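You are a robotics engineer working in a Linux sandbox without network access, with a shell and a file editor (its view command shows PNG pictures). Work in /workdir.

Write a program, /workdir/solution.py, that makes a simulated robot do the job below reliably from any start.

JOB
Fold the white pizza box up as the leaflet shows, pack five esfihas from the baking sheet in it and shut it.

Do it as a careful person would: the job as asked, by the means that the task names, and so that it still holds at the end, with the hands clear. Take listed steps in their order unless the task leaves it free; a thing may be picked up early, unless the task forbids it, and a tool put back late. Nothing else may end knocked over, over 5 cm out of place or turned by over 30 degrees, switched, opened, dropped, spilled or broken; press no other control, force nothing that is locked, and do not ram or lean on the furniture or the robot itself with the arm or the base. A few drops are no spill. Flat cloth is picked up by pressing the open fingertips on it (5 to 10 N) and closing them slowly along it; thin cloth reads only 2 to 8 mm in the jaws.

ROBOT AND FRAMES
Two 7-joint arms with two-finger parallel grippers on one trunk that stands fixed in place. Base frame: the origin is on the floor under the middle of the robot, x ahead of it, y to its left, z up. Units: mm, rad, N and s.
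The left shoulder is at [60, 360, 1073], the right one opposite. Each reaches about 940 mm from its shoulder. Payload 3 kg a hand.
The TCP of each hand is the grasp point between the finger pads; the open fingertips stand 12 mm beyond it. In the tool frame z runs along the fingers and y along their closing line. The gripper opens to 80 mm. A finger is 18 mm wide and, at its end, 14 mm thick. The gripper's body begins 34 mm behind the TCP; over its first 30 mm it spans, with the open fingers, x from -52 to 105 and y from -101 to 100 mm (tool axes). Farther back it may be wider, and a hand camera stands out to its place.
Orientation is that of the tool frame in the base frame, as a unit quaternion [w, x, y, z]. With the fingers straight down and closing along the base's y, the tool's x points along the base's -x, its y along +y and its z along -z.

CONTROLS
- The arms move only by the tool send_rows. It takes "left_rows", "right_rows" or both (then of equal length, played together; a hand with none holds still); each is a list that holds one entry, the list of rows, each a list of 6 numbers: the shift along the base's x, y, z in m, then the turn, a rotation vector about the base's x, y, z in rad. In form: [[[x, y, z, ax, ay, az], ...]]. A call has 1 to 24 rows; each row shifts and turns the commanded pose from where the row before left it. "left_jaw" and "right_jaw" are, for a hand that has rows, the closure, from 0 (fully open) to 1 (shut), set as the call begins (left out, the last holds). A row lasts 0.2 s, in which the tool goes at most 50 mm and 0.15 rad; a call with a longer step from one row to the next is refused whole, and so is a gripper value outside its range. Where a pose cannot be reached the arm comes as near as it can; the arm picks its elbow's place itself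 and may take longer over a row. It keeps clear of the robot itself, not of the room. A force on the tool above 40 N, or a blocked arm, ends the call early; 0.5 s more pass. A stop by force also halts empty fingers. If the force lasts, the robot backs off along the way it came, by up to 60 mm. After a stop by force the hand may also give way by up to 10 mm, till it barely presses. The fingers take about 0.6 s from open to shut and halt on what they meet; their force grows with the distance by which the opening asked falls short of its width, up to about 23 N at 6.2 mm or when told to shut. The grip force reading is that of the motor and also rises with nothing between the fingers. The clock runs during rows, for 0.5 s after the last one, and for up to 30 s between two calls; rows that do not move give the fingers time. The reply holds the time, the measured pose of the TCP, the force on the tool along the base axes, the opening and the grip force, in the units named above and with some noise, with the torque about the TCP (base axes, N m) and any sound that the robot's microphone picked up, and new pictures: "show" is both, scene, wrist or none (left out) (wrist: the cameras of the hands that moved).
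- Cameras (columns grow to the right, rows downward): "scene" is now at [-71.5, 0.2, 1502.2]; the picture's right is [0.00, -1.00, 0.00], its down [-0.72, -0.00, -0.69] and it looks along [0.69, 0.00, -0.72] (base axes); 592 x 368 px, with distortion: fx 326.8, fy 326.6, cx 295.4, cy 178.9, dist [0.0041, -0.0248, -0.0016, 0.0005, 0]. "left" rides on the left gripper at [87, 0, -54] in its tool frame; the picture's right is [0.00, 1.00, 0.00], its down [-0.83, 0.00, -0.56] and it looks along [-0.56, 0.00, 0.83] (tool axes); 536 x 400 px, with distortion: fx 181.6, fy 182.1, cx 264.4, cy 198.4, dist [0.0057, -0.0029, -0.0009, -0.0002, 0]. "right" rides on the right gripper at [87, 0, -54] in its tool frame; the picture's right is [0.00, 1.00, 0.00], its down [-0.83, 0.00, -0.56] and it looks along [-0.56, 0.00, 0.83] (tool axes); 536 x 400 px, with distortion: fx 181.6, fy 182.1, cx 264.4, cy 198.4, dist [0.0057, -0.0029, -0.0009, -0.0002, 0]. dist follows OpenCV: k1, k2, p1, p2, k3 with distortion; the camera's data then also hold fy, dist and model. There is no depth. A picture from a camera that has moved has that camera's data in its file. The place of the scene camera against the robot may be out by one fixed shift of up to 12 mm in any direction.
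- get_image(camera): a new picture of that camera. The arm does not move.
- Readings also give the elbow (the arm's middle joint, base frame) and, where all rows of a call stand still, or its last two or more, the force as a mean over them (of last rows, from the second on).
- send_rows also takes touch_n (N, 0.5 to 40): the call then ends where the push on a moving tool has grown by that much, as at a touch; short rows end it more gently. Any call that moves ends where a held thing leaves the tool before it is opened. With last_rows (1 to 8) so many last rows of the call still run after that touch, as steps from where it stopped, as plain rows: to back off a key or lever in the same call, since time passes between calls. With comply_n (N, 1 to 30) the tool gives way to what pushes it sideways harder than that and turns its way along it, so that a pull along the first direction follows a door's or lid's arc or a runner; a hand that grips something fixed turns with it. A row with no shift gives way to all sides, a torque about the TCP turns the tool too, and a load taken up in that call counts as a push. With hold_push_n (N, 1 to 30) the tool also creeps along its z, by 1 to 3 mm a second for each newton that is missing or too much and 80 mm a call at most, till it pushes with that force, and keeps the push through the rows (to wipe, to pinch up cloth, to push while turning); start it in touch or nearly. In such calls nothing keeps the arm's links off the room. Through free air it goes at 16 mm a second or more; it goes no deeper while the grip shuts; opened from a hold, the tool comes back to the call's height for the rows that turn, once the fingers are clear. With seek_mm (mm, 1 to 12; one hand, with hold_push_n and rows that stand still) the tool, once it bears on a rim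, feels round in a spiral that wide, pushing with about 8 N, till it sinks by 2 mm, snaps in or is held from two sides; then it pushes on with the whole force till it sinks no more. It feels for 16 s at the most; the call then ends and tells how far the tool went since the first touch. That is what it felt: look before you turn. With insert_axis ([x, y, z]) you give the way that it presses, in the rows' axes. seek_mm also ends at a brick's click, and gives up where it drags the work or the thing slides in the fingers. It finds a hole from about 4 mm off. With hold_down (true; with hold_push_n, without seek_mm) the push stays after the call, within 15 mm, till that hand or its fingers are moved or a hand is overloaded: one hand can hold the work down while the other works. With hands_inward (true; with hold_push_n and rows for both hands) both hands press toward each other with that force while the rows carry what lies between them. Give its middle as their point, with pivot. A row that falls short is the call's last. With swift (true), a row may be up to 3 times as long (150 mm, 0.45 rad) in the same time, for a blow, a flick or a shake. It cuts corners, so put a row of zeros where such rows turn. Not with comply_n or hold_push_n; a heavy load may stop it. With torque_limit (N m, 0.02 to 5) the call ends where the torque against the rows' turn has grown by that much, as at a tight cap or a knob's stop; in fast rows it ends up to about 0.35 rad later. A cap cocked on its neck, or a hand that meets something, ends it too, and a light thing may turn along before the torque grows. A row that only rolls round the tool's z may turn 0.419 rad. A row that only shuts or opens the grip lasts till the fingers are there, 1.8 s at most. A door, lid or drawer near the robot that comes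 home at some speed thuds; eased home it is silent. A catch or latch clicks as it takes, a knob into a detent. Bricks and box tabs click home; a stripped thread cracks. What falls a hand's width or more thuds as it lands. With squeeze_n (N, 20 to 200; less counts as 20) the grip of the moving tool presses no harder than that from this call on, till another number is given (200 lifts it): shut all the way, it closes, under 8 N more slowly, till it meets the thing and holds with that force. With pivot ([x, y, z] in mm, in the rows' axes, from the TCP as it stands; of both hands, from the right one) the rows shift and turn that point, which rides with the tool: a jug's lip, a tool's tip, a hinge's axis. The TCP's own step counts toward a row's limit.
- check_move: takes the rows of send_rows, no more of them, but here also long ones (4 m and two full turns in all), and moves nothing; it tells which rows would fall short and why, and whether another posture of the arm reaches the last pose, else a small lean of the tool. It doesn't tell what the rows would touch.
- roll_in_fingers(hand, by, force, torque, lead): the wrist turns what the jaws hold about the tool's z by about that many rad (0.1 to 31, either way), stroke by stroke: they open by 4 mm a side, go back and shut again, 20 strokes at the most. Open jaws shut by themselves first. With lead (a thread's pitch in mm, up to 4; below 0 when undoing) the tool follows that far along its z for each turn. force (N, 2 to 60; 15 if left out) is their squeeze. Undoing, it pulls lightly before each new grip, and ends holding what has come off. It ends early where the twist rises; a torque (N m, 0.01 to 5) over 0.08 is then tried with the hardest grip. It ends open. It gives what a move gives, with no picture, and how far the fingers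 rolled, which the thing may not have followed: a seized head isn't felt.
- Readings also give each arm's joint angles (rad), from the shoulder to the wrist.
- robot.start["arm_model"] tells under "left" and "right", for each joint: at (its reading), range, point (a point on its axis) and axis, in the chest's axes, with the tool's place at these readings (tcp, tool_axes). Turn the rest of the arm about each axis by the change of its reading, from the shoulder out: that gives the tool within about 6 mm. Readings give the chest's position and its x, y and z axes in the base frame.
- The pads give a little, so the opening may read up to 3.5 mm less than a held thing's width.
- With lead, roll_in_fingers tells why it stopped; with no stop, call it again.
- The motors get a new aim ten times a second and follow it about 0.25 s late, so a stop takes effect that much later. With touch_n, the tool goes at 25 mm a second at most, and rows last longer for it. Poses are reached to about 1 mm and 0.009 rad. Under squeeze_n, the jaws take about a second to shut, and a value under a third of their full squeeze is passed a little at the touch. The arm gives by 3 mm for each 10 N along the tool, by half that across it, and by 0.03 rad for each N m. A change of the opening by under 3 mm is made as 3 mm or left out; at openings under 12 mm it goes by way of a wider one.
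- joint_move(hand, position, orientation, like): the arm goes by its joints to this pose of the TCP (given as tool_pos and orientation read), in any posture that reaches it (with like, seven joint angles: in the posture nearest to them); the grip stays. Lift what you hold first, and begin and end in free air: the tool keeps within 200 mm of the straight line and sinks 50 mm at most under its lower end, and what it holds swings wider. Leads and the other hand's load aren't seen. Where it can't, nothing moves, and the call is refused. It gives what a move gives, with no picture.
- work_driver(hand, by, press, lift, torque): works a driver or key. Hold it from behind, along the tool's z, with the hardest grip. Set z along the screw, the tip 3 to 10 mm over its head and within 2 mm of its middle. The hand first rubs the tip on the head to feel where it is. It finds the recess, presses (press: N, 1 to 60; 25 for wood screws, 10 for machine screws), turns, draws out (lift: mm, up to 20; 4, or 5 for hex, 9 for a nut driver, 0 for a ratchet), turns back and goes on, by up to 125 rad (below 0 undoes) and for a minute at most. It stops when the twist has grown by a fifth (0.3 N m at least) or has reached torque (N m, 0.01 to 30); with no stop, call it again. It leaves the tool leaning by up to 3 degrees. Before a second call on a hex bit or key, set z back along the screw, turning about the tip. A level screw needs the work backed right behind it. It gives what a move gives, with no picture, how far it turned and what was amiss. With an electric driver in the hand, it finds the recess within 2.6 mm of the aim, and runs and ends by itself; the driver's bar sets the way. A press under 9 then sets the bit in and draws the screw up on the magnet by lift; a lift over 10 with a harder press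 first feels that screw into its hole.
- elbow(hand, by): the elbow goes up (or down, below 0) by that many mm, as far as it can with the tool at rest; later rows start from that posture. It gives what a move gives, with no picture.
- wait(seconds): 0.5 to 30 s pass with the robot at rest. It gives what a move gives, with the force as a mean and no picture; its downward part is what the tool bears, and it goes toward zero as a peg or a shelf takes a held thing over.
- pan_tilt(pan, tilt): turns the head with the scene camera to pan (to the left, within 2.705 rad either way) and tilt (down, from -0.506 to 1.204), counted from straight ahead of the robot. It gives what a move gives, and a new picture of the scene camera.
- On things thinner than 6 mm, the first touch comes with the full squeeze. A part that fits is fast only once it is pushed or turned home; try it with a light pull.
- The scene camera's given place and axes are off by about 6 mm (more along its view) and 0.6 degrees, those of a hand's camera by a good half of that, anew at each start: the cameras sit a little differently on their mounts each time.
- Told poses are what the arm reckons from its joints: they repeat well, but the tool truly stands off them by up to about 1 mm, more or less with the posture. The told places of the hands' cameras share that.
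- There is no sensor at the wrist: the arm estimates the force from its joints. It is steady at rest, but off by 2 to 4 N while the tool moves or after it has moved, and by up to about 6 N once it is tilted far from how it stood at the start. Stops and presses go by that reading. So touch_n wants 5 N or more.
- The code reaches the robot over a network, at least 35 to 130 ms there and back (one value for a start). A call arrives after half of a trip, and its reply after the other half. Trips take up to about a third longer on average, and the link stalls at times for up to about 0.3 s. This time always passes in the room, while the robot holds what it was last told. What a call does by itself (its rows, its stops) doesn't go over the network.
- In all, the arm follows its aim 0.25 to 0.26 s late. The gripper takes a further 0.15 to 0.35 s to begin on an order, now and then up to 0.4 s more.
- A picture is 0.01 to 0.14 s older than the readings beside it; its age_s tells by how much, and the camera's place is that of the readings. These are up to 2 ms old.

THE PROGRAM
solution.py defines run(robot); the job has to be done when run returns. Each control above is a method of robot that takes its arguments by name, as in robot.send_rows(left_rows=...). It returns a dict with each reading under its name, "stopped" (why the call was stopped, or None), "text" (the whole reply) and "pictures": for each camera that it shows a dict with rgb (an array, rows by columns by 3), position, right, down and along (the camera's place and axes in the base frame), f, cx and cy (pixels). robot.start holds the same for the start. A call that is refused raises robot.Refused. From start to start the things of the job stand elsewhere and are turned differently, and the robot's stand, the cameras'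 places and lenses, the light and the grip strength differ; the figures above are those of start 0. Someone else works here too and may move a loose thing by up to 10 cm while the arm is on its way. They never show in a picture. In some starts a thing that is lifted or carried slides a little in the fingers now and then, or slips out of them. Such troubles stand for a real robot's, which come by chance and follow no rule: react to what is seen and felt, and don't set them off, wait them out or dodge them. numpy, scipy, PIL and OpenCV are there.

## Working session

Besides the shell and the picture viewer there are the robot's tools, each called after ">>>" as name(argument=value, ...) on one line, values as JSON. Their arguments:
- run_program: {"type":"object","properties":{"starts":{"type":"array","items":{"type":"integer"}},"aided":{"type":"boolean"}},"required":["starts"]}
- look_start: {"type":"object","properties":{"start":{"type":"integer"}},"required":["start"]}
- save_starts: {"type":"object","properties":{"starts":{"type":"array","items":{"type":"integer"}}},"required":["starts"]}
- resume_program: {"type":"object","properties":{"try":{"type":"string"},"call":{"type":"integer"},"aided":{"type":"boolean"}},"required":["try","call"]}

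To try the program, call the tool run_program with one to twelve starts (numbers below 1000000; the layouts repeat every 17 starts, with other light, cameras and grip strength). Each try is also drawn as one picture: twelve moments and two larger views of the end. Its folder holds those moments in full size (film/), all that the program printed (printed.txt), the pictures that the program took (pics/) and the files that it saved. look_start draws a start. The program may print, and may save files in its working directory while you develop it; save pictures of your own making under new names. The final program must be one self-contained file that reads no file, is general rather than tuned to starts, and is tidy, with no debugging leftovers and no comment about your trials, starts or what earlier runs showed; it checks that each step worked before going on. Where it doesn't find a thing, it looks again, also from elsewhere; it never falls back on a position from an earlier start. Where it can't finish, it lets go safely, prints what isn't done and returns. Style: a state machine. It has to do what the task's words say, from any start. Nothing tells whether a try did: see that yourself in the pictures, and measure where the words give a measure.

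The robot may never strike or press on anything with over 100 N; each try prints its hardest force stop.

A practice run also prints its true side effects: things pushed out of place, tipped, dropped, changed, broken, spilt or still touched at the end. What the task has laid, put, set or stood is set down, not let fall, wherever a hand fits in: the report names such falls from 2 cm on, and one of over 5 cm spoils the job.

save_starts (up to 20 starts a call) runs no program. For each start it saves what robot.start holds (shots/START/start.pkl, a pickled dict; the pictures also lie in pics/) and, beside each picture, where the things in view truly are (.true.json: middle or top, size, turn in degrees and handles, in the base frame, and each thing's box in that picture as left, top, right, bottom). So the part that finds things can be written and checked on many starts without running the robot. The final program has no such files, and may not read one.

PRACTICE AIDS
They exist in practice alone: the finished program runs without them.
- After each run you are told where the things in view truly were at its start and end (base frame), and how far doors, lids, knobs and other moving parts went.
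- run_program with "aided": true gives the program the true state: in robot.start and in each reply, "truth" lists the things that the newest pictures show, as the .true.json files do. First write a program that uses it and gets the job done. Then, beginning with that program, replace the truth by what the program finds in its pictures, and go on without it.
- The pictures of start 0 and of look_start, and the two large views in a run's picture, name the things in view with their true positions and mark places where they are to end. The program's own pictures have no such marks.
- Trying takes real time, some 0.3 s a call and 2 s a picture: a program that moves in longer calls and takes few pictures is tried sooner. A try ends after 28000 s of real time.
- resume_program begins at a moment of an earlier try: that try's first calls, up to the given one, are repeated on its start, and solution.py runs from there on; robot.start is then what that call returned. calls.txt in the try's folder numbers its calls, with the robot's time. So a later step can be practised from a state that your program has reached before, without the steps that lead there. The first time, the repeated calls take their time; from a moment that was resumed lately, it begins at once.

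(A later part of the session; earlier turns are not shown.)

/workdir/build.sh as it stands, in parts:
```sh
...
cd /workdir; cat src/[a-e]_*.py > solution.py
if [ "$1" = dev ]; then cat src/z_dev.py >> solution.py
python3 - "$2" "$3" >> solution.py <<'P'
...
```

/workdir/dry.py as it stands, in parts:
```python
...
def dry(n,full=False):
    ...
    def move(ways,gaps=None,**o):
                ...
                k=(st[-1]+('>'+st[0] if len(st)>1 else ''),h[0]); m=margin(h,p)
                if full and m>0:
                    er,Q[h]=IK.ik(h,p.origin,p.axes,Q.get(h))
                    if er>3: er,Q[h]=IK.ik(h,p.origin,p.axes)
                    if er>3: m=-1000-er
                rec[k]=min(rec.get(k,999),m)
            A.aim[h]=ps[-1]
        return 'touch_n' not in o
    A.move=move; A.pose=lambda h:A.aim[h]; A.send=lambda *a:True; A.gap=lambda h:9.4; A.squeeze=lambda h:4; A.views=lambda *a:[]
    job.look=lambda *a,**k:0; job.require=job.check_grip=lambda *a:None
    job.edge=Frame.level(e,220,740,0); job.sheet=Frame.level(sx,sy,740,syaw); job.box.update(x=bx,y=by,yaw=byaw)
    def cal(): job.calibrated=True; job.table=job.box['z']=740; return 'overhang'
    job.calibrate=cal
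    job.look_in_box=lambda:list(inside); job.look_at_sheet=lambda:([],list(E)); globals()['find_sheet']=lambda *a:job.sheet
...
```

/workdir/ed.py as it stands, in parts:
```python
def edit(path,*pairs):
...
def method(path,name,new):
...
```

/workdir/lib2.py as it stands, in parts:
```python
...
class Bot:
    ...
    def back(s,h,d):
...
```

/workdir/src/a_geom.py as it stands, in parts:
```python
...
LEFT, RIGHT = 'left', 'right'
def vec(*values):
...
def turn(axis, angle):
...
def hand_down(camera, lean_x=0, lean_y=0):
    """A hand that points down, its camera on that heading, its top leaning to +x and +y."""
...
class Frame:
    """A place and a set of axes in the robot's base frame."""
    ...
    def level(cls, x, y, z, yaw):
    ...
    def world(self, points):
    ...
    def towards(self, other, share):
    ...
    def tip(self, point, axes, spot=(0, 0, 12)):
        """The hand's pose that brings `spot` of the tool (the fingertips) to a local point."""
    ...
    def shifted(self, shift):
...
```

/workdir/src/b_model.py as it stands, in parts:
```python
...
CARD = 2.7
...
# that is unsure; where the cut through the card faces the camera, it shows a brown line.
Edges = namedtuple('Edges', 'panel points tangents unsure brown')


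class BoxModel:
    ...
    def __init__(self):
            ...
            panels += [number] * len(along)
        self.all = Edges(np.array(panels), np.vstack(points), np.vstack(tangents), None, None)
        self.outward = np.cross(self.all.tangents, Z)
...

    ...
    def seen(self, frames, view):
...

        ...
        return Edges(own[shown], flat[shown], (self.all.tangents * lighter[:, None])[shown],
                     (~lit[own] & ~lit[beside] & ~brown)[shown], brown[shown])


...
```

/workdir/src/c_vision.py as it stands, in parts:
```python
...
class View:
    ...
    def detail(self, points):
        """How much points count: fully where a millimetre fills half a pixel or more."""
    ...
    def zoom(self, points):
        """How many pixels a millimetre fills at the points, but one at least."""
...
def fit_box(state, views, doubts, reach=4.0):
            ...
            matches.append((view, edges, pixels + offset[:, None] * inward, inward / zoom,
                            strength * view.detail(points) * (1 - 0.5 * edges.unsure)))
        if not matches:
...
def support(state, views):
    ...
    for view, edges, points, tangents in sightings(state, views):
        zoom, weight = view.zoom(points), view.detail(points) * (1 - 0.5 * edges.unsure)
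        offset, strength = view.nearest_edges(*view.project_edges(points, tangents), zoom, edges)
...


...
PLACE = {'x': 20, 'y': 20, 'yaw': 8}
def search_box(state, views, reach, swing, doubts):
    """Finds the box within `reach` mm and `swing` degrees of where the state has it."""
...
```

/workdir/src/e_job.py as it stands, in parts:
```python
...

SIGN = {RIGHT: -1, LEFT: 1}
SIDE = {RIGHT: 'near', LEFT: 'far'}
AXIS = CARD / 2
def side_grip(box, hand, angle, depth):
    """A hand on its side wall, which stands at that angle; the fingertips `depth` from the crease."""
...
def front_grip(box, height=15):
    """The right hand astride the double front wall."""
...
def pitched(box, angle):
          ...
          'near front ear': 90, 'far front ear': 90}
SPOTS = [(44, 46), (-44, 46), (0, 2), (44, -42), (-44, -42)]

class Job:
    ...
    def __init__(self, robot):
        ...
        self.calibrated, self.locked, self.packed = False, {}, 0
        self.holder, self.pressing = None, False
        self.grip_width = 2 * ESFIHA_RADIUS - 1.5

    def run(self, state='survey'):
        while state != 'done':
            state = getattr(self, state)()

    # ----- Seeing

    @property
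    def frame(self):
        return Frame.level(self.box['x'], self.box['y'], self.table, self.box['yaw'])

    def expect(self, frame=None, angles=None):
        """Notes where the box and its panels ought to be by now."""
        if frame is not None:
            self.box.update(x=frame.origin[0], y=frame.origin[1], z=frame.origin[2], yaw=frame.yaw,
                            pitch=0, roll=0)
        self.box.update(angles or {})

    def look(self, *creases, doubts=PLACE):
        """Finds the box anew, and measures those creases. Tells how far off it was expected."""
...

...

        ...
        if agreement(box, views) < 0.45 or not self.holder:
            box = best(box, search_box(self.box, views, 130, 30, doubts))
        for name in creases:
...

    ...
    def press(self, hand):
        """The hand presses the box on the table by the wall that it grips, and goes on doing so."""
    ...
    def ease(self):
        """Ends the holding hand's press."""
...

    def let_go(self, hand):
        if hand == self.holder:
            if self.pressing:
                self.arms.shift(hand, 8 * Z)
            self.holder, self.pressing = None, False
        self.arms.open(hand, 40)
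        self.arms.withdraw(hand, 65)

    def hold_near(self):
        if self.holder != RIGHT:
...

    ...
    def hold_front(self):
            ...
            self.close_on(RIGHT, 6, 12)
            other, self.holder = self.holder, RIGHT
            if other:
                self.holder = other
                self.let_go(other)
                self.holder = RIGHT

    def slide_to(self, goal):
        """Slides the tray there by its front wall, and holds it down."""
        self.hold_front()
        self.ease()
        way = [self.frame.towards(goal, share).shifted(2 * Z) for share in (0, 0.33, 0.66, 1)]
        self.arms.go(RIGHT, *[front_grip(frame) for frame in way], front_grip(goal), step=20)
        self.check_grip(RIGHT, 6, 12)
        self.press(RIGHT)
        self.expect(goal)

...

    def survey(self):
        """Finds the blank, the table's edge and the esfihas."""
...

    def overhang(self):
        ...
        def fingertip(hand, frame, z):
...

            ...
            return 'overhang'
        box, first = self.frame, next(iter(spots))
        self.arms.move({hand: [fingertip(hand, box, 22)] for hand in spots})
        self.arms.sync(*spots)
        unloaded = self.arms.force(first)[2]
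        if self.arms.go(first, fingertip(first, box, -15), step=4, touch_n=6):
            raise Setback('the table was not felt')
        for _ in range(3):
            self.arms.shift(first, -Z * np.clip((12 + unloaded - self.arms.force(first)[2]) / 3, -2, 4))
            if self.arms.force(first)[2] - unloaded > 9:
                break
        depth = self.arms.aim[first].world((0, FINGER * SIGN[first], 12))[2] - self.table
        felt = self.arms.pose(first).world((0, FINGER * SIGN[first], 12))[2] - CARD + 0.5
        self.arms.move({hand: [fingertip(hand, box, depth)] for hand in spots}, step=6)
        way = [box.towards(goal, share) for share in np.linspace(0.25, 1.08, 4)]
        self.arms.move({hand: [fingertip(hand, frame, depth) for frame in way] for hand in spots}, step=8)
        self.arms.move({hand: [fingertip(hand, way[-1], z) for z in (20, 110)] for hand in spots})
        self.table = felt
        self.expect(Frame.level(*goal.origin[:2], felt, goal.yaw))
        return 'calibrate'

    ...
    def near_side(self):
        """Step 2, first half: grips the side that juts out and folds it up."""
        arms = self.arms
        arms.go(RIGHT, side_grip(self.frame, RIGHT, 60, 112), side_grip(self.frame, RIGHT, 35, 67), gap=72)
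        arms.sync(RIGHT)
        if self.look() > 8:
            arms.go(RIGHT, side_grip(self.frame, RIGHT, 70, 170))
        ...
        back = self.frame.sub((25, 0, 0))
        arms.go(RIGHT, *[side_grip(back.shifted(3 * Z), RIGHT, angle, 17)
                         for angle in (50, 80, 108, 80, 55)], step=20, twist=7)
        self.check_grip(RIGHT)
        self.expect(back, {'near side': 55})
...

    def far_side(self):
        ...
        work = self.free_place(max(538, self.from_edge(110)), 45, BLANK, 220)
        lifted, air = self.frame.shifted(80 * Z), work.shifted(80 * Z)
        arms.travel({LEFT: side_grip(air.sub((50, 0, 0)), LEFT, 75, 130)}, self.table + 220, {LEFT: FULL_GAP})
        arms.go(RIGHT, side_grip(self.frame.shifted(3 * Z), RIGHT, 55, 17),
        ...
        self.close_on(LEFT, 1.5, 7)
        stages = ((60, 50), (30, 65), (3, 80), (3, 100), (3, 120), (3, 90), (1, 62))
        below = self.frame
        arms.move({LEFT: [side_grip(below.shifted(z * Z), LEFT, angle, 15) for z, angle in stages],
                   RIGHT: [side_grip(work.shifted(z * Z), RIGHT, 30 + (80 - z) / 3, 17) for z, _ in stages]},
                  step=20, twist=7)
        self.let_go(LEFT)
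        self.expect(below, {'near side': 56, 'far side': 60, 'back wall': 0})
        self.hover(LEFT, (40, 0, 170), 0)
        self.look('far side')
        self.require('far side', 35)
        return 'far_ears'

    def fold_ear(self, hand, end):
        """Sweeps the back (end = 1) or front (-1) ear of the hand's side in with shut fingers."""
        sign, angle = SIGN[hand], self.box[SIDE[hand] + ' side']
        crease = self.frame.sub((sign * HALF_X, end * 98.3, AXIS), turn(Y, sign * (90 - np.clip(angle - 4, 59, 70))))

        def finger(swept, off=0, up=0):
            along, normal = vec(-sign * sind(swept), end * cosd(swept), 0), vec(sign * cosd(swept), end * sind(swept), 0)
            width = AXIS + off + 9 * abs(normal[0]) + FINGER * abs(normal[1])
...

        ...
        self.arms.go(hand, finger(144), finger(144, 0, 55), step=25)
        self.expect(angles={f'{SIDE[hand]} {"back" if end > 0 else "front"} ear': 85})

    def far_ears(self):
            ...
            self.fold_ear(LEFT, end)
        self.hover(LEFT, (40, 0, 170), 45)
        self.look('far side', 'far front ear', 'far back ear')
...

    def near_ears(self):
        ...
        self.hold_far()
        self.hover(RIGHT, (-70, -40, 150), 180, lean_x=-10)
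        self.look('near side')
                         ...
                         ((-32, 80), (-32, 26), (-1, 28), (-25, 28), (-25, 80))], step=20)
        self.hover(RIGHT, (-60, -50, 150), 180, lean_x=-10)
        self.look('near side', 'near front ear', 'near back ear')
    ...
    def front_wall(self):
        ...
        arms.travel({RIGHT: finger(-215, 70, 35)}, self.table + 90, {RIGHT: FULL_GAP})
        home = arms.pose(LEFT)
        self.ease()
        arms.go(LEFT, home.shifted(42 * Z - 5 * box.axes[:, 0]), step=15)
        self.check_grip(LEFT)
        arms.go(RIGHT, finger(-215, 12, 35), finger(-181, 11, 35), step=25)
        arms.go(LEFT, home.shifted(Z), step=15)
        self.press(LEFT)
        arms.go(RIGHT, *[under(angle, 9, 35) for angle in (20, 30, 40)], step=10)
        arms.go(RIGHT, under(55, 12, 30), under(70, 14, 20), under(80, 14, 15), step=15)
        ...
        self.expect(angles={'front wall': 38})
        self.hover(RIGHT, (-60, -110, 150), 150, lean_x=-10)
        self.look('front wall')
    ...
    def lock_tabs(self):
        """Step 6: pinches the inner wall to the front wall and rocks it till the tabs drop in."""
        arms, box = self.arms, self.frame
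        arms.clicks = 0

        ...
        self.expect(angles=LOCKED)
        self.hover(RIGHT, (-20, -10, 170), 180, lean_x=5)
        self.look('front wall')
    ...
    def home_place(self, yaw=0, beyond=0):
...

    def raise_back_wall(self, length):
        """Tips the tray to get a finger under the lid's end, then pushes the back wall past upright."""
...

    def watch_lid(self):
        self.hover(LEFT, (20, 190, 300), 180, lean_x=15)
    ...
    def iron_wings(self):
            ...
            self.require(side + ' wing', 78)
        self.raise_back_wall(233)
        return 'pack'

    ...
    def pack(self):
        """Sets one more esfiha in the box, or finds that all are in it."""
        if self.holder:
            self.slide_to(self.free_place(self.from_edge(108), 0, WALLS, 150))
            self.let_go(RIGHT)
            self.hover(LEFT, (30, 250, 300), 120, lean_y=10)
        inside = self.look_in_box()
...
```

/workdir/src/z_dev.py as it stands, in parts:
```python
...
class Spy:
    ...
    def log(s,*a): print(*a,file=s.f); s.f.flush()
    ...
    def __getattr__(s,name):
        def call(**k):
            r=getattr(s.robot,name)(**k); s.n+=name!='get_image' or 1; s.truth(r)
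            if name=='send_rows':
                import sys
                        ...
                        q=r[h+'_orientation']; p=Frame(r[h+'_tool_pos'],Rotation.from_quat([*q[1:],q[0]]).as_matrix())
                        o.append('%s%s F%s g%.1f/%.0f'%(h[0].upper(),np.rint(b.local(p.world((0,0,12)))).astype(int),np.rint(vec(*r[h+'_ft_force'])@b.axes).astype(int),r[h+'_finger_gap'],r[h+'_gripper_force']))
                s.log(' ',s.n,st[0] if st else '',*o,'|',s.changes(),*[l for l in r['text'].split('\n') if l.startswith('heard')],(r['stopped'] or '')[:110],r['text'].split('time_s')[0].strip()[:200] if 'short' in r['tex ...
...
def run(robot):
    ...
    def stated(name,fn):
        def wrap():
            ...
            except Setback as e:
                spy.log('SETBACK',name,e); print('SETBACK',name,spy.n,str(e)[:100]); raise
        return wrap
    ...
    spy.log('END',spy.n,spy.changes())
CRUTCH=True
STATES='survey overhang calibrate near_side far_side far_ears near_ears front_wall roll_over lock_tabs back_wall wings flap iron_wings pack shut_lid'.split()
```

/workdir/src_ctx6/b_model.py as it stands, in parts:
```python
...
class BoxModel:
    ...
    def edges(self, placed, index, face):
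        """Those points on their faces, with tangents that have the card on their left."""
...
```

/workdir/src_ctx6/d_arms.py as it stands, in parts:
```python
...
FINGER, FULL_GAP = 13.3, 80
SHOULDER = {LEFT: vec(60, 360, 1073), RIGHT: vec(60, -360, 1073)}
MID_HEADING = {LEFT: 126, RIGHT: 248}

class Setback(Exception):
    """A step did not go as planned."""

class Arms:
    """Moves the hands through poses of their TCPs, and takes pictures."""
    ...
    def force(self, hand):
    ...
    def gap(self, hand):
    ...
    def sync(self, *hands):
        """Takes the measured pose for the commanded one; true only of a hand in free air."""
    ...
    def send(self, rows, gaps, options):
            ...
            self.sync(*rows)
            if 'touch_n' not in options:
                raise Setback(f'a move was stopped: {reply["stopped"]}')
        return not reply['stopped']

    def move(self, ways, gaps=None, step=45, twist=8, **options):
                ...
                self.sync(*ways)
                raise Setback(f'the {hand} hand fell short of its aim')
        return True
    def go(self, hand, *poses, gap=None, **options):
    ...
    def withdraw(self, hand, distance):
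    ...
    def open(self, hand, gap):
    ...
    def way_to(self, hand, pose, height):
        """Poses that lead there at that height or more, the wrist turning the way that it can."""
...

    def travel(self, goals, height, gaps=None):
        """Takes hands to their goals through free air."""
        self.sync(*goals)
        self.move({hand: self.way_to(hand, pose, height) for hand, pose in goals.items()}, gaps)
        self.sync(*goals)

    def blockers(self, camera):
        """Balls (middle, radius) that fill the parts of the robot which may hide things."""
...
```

```bash
cd /workdir && python3 - <<'E'
from ed import *
edit('d_arms.py','''class Arms:''','''class Shortfall(Setback):
    """An arm could not get to its aim."""


class Arms:''',
'''            if 'touch_n' not in options:
                raise Setback(f'a move was stopped: {reply["stopped"]}')
''','''            if 'blocked' in reply['stopped']:
                raise Shortfall(reply['stopped'])
            if 'touch_n' not in options:
                raise Setback(reply['stopped'])
''',"raise Setback(f'the {hand} hand fell short of its aim')","raise Shortfall(f'the {hand} hand fell short of its aim')",
'''        self.sync(*goals)
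        self.move({hand: self.way_to''','''        self.sync(*goals)
        for hand, pose in goals.items():
            if abs(self.readings[hand + '_joint angles'][4]) > 1.7:
                self.unwind(hand, pose, height + 50)
        self.move({hand: self.way_to''',
'''    def travel(''','''    def unwind(self, hand, pose, height):
        """Brings an arm whose wrist has flipped over back to its plain posture, above that pose."""
        start, _, end, _ = self.way_to(hand, pose, height)
        self.go(hand, start)
        x, y, z, w = Rotation.from_matrix(end.axes).as_quat()
        reach = end.origin - SHOULDER[hand]
        plain = [-SIGN[hand] * np.arctan2(reach[1], reach[0]), 0.5, 0, 1.7, 0, 0.8, -0.8]
        with suppress(self.robot.Refused):
            self.readings.update(self.robot.joint_move(
                hand=hand, position=end.origin.tolist(), orientation=[w, x, y, z], like=plain))
        self.sync(hand)

    def travel(''',
"MID_HEADING =","SIGN = {RIGHT: -1, LEFT: 1}\nMID_HEADING =")
edit('a_geom.py','namedtuple\n','namedtuple\nfrom contextlib import suppress\n')
edit('c_vision.py','view.detail(points) * (1 - 0.5 * edges.unsure)))','view.detail(points) * edges.trust))',
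"zoom, weight = view.zoom(points), view.detail(points) * (1 - 0.5 * edges.unsure)","zoom, weight = view.zoom(points), view.detail(points) * edges.trust")
edit('b_model.py',"'panel points tangents unsure brown')","'panel points tangents unsure brown trust')","None, None)","None, None, None)",
"brown[shown])","brown[shown],\n                     np.where(lit[own] | brown, 1, 0.5)[shown])")
edit('e_job.py',"SIGN = {RIGHT: -1, LEFT: 1}\n","",
"SPOTS = [",'''TRIES = 4
# For each state: what is still to do there, and the creases that it may have left half bent.
STEPS = {
    'survey': ('finding the things', ()),
    'overhang': ('the sides', ()),
    'calibrate': ('the sides', ()),
    'near_side': ('the sides', ('near side',)),
    'far_side': ('the far side', ('near side', 'far side')),
    'far_ears': ('the ears', ('far side', 'near side', 'far front ear', 'far back ear')),
    'near_ears': ('the near ears', ('far side', 'near side', 'near front ear', 'near back ear')),
    'front_wall': ('the front wall', ('far side', 'front wall')),
    'roll_over': ('the wall top', ('far side', 'front wall', 'wall top', 'inner wall')),
    'lock_tabs': ('the tabs', ('far side', 'front wall', 'wall top', 'inner wall')),
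    'back_wall': ('the back wall', ('back wall', 'lid')),
    'wings': ('the wings', ('back wall', 'lid', 'far wing', 'near wing')),
    'flap': ('the flap', ('back wall', 'lid', 'flap')),
    'iron_wings': ('the wings', ('back wall', 'lid', 'far wing', 'near wing')),
    'pack': ('the packing', ()),
    'shut_lid': ('the shutting', ('back wall', 'lid', 'flap')),
}
SPOTS = [''',
"self.holder, self.pressing = None, False\n        self.grip_width","self.holder, self.pressing, self.rest = None, False, None\n        self.setbacks, self.failed = Counter(), None\n        self.grip_width")
method('e_job.py','run','''
    def run(self, state='survey'):
        while state != 'done':
            try:
                state = getattr(self, state)()
            except Setback as setback:
                self.failed = self.failed if state == 'regroup' else state
                print(f'{state}: {setback}')
                self.setbacks[self.failed] += 1
                self.back_off()
                if self.setbacks[self.failed] >= TRIES:
                    print(f'Not done: {STEPS[self.failed][0]}, and all that comes after.')
                    return
                state = 'survey' if self.failed == 'survey' else 'regroup'
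''')
method('e_job.py','hover','''
    def hover(self, hand, point, heading, lean_x=0, lean_y=0):
        """Takes a free hand to, or near, a place over the box from which its camera can look on."""
        with suppress(Shortfall):
            self.arms.travel({hand: self.frame.tip(point, hand_down(heading, lean_x, lean_y))},
                             self.table + point[2], {hand: FULL_GAP})
''')
edit('e_job.py','''    def hold_near(self):''','''    def back_off(self):
        """Sets down what is held, lets go of it, and draws both hands back."""
        arms = self.arms
        for hand in sorted(SHOULDER, key=lambda hand: hand == self.holder):
            with suppress(Setback):
                if hand == self.holder and self.rest:
                    arms.go(hand, self.rest, step=20, twist=5)
            with suppress(Setback):
                if hand == self.holder or arms.gap(hand) > 1.5:
                    self.let_go(hand, max(40, arms.gap(hand)))
                else:
                    arms.withdraw(hand, 65)
        self.holder, self.pressing, self.rest = None, False, None

    def hold_near(self):''',
'''    def let_go(self, hand):
        if hand == self.holder:
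            if self.pressing:
                self.arms.shift(hand, 8 * Z)
            self.holder, self.pressing = None, False
        self.arms.open(hand, 40)
''','''    def let_go(self, hand, gap=40):
        if hand == self.holder:
            self.holder, pressing, self.pressing = None, self.pressing, False
            if pressing:
                self.arms.shift(hand, 8 * Z)
        self.arms.open(hand, gap)
''',
'''            other, self.holder = self.holder, RIGHT
            if other:
                self.holder = other
                self.let_go(other)
                self.holder = RIGHT
''','''            if self.holder:
                self.let_go(self.holder)
            self.holder = RIGHT
''',
'''    def survey(self):''','''    def regroup(self):
        """After a setback: finds the box and measures its creases, then takes the step up again."""
        shift = 70 * turn(Z, 130 * self.setbacks[self.failed]) @ X
        x, y = np.clip(self.frame.origin[:2], (500, 120), (620, 330)) + shift[:2] * (0.4, 1)
        with suppress(Shortfall):
            self.arms.travel({LEFT: Frame((x, y + 210, self.table + 310), hand_down(180, 10, 12)),
                              RIGHT: Frame((x, y - 220, self.table + 230), hand_down(200, 0, -12))},
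                             self.table + 200, dict.fromkeys(SHOULDER, FULL_GAP))
        self.box.update(z=self.table, pitch=0, roll=0)
        self.look(*STEPS[self.failed][1], reach=200)
        if self.failed in ('near_side', 'far_side'):
            return 'far_side' if self.box['near side'] > 35 else 'overhang'
        return 'roll_over' if self.failed == 'lock_tabs' else self.failed

    def survey(self):''',
"def look(self, *creases, doubts=PLACE):","def look(self, *creases, doubts=PLACE, reach=130):",
"search_box(self.box, views, 130, 30, doubts)","search_box(self.box, views, reach, reach / 4, doubts)",
# drag
'''        box, first = self.frame, next(iter(spots))
        self.arms.move({hand: [fingertip(hand, box, 22)] for hand in spots})
        self.arms.sync(*spots)
        unloaded = self.arms.force(first)[2]
        if self.arms.go(first, fingertip(first, box, -15), step=4, touch_n=6):
            raise Setback('the table was not felt')
        for _ in range(3):
            self.arms.shift(first, -Z * np.clip((12 + unloaded - self.arms.force(first)[2]) / 3, -2, 4))
            if self.arms.force(first)[2] - unloaded > 9:
                break
        depth = self.arms.aim[first].world((0, FINGER * SIGN[first], 12))[2] - self.table
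        felt = self.arms.pose(first).world((0, FINGER * SIGN[first], 12))[2] - CARD + 0.5
        self.arms.move({hand: [fingertip(hand, box, depth)] for hand in spots}, step=6)
        way = [box.towards(goal, share) for share in np.linspace(0.25, 1.08, 4)]
        self.arms.move({hand: [fingertip(hand, frame, depth) for frame in way] for hand in spots}, step=8)
        self.arms.move({hand: [fingertip(hand, way[-1], z) for z in (20, 110)] for hand in spots})
        self.table = felt
''','''        arms, box, first = self.arms, self.frame, next(iter(spots))
        lengths = {hand: np.linalg.norm(goal.world(spot) - box.world(spot))
                   for hand, spot in spots.items()}
        longest = max(lengths.values())
        arms.move({hand: [fingertip(hand, box, 22)] for hand in spots})
        arms.sync(*spots)
        wanted = {hand: arms.force(hand)[2] + 7 + 7 * lengths[hand] / longest for hand in spots}

        def felt():
            return arms.pose(first).world((0, FINGER * SIGN[first], 12))[2]

        if arms.go(first, fingertip(first, box, -15), step=4, touch_n=6):
            raise Setback('the table was not felt')
        depths = dict.fromkeys(spots, felt() - self.table - 3)
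        for _ in range(5):
            arms.move({hand: [fingertip(hand, box, depths[hand])] for hand in spots}, step=6)
            missing = {hand: wanted[hand] - arms.force(hand)[2] for hand in spots}
            if max(map(abs, missing.values())) < 2:
                break
            depths = {hand: depths[hand] - np.clip(missing[hand] / 3, -3, 3) for hand in spots}
        height = felt() - CARD + 0.5
        way = [box.towards(goal, share) for share in np.linspace(0, 1 + min(0.5, 11 / longest), 5)]
        arms.move({hand: [fingertip(hand, frame, depths[hand]) for frame in way[1:]]
                   for hand in spots}, step=7)
        arms.move({hand: [fingertip(hand, way[-1], z) for z in (20, 110)] for hand in spots})
        self.table = height
''',"self.expect(Frame.level(*goal.origin[:2], felt, goal.yaw))","self.expect(Frame.level(*goal.origin[:2], height, goal.yaw))",
# near side
'''        arms.go(RIGHT, *[side_grip(back.shifted(3 * Z), RIGHT, angle, 17)
                         for angle in (50, 80, 108, 80, 55)], step=20, twist=7)
''','''        for angles in ((50, 80, 108), (80, 55)):
            arms.go(RIGHT, *[side_grip(back.shifted(3 * Z), RIGHT, angle, 17) for angle in angles],
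                    step=20, twist=7)
''',
# far side
'''        lifted, air = self.frame.shifted(80 * Z), work.shifted(80 * Z)
''','''        if self.box['far side'] > 35:
            return 'far_ears'
        lifted, air = self.frame.shifted(80 * Z), work.shifted(80 * Z)
        self.rest = side_grip(work.shifted(2 * Z), RIGHT, 52, 17)
''',
'''        stages = ((60, 50), (30, 65), (3, 80), (3, 100), (3, 120), (3, 90), (1, 62))
        below = self.frame
        arms.move({LEFT: [side_grip(below.shifted(z * Z), LEFT, angle, 15) for z, angle in stages],
                   RIGHT: [side_grip(work.shifted(z * Z), RIGHT, 30 + (80 - z) / 3, 17) for z, _ in stages]},
                  step=20, twist=7)
        self.let_go(LEFT)
        self.expect(below, {'near side': 56, 'far side': 60, 'back wall': 0})
''','''        below = self.frame
        for stages in (((60, 50, 32), (30, 65, 35), (3, 80, 38), (3, 100, 38), (3, 120, 38)),
                       ((3, 90, 42), (1, 62, 54))):
            arms.move({LEFT: [side_grip(below.shifted(z * Z), LEFT, far, 15) for z, far, _ in stages],
                       RIGHT: [side_grip(work.shifted(z * Z), RIGHT, near, 17)
                               for z, _, near in stages]}, step=20, twist=7)
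        self.rest = None
        self.let_go(LEFT)
        self.expect(below, {'near side': 54, 'far side': 56, 'back wall': 0})
''',
'''        sign, angle = SIGN[hand], self.box[SIDE[hand] + ' side']
''','''        sign, angle = SIGN[hand], self.box[SIDE[hand] + ' side']
        ear = f'{SIDE[hand]} {"back" if end > 0 else "front"} ear'
        if self.box[ear] > 65:
            return
''','''self.expect(angles={f'{SIDE[hand]} {"back" if end > 0 else "front"} ear': 85})''',"self.expect(angles={ear: 85})",
"self.hover(LEFT, (40, 0, 170), 45)","self.hover(LEFT, (40, 0, 170), 0)",
"self.hover(RIGHT, (-70, -40, 150), 180, lean_x=-10)","self.watch_front()",
"self.hover(RIGHT, (-60, -50, 150), 180, lean_x=-10)","self.watch_front()",
"self.hover(RIGHT, (-60, -110, 150), 150, lean_x=-10)","self.watch_front()",
"self.hover(RIGHT, (-20, -10, 170), 180, lean_x=5)","self.watch_front()",
'''    def watch_lid(self):''','''    def watch_front(self):
        self.hover(RIGHT, (-65, -50, 150), 180, lean_x=-10)

    def watch_lid(self):''',
'''        home = arms.pose(LEFT)
        self.ease()
''','''        home = self.rest = arms.pose(LEFT)
        self.ease()
''','''        arms.go(LEFT, home.shifted(Z), step=15)
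''','''        arms.go(LEFT, home.shifted(Z), step=15)
        self.rest = None
''','''        self.ease()
        arms.go(RIGHT, front_grip(pitched(box, 25)), twist=4.5)
''','''        self.ease()
        self.rest = front_grip(box)
        arms.go(RIGHT, front_grip(pitched(box, 25)), twist=4.5)
''','''        self.press(RIGHT)
        reach = length - 26''','''        self.rest = None
        self.press(RIGHT)
        reach = length - 26''',
'''        arms, box = self.arms, self.frame
        rise = self.box['back wall'] + 0.82''','''        if self.box['flap'] > 42:
            return 'iron_wings'
        self.hold_at_home()
        arms, box = self.arms, self.frame
        rise = self.box['back wall'] + 0.82''',
'''        arms = self.arms
        for side, sign in (('far', 1), ('near', -1)):
''','''        arms = self.arms
        self.hold_at_home()
        for side, sign in (('far', 1), ('near', -1)):
''','''        self.raise_back_wall(233)
''','''        if self.box['back wall'] < 18:
            self.raise_back_wall(233)
''','''        self.hold_front()
        self.watch_lid()
        self.slide_to(self.home_place())
        self.look()
        self.raise_back_wall(263)
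''','''        self.hold_at_home()
        if self.box['back wall'] < 18:
            self.raise_back_wall(263)
''','''    def raise_back_wall(''','''    def hold_at_home(self):
        if self.holder != RIGHT:
            self.hold_front()
            self.watch_lid()
            self.slide_to(self.home_place())
            self.watch_lid()
            self.look('back wall', 'lid')

    def raise_back_wall(''')
edit('z_dev.py',"spy.log('SETBACK',name,e); print('SETBACK',name,spy.n,str(e)[:100]); raise",
"""spy.log('SETBACK',name,e,'JL',vec(*job.arms.readings['left_joint angles']),'JR',vec(*job.arms.readings['right_joint angles']))
                if sum(job.setbacks.values())>=MAXSET: print('SETBACK',name,spy.n,str(e)[:100]); raise KeyboardInterrupt
                raise""","CRUTCH=True","CRUTCH=True; MAXSET=3","STATES='survey","STATES='regroup survey",
"            if name=='send_rows':","            if name=='joint_move': s.log(' ',s.n,'UNWIND',k['hand'],vec(*r[k['hand']+'_joint angles']),r['stopped'] or '')\n            if name=='send_rows':",
"o.append('%s%s F%s g%.1f/%.0f'%(","o.append('%s%s F%s g%.1f/%.0f%s'%(","r[h+'_gripper_force']))","r[h+'_gripper_force'],' J5=%.1f,%.1f'%tuple(r[h+'_joint angles'][4:6]) if abs(r[h+'_joint angles'][4])>1.7 else ''))")
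s=open('dry.py').read().replace("A.move=move;","A.unwind=lambda *a:None; A.move=move;").replace("job.run","job.run"); open('dry.py','w').write(s)
E
python3 dry.py | tail -12 && ./build.sh dev -
```

```text
7 [548. 220.   0.] [568. 220.  45.] [583. 200.   0.] [566. 150.   0.]
8 [548. 220.   0.] [568. 230.  45.] [583. 200.   0.] [566. 150.   0.]
9 [498. 220.   0.] [538. 220.  45.] [560. 200.   0.] [516. 150.   0.]
10 [548. 220.   0.] [568. 220.  45.] [583. 200.   0.] [566. 150.   0.]
11 [548. 220.   0.] [568. 220.  45.] [583. 200.   0.] [566. 150.   0.]
12 [548. 220.   0.] [568. 220.  45.] [583. 200.   0.] [566. 150.   0.]
13 [498. 220.   0.] [538. 220.  45.] [560. 200.   0.] [516. 150.   0.]
14 [548. 220.   0.] [568. 220.  45.] [583. 200.   0.] [566. 150.   0.]
15 [498. 220.   0.] [538. 220.  45.] [560. 200.   0.] [516. 150.   0.]
16 [498. 220.   0.] [538. 220.  45.] [560. 200.   0.] [516. 150.   0.]
near_side:406 r 5:11
pack:842>carry_esfiha:789 r 5:7
1742 solution.py
```

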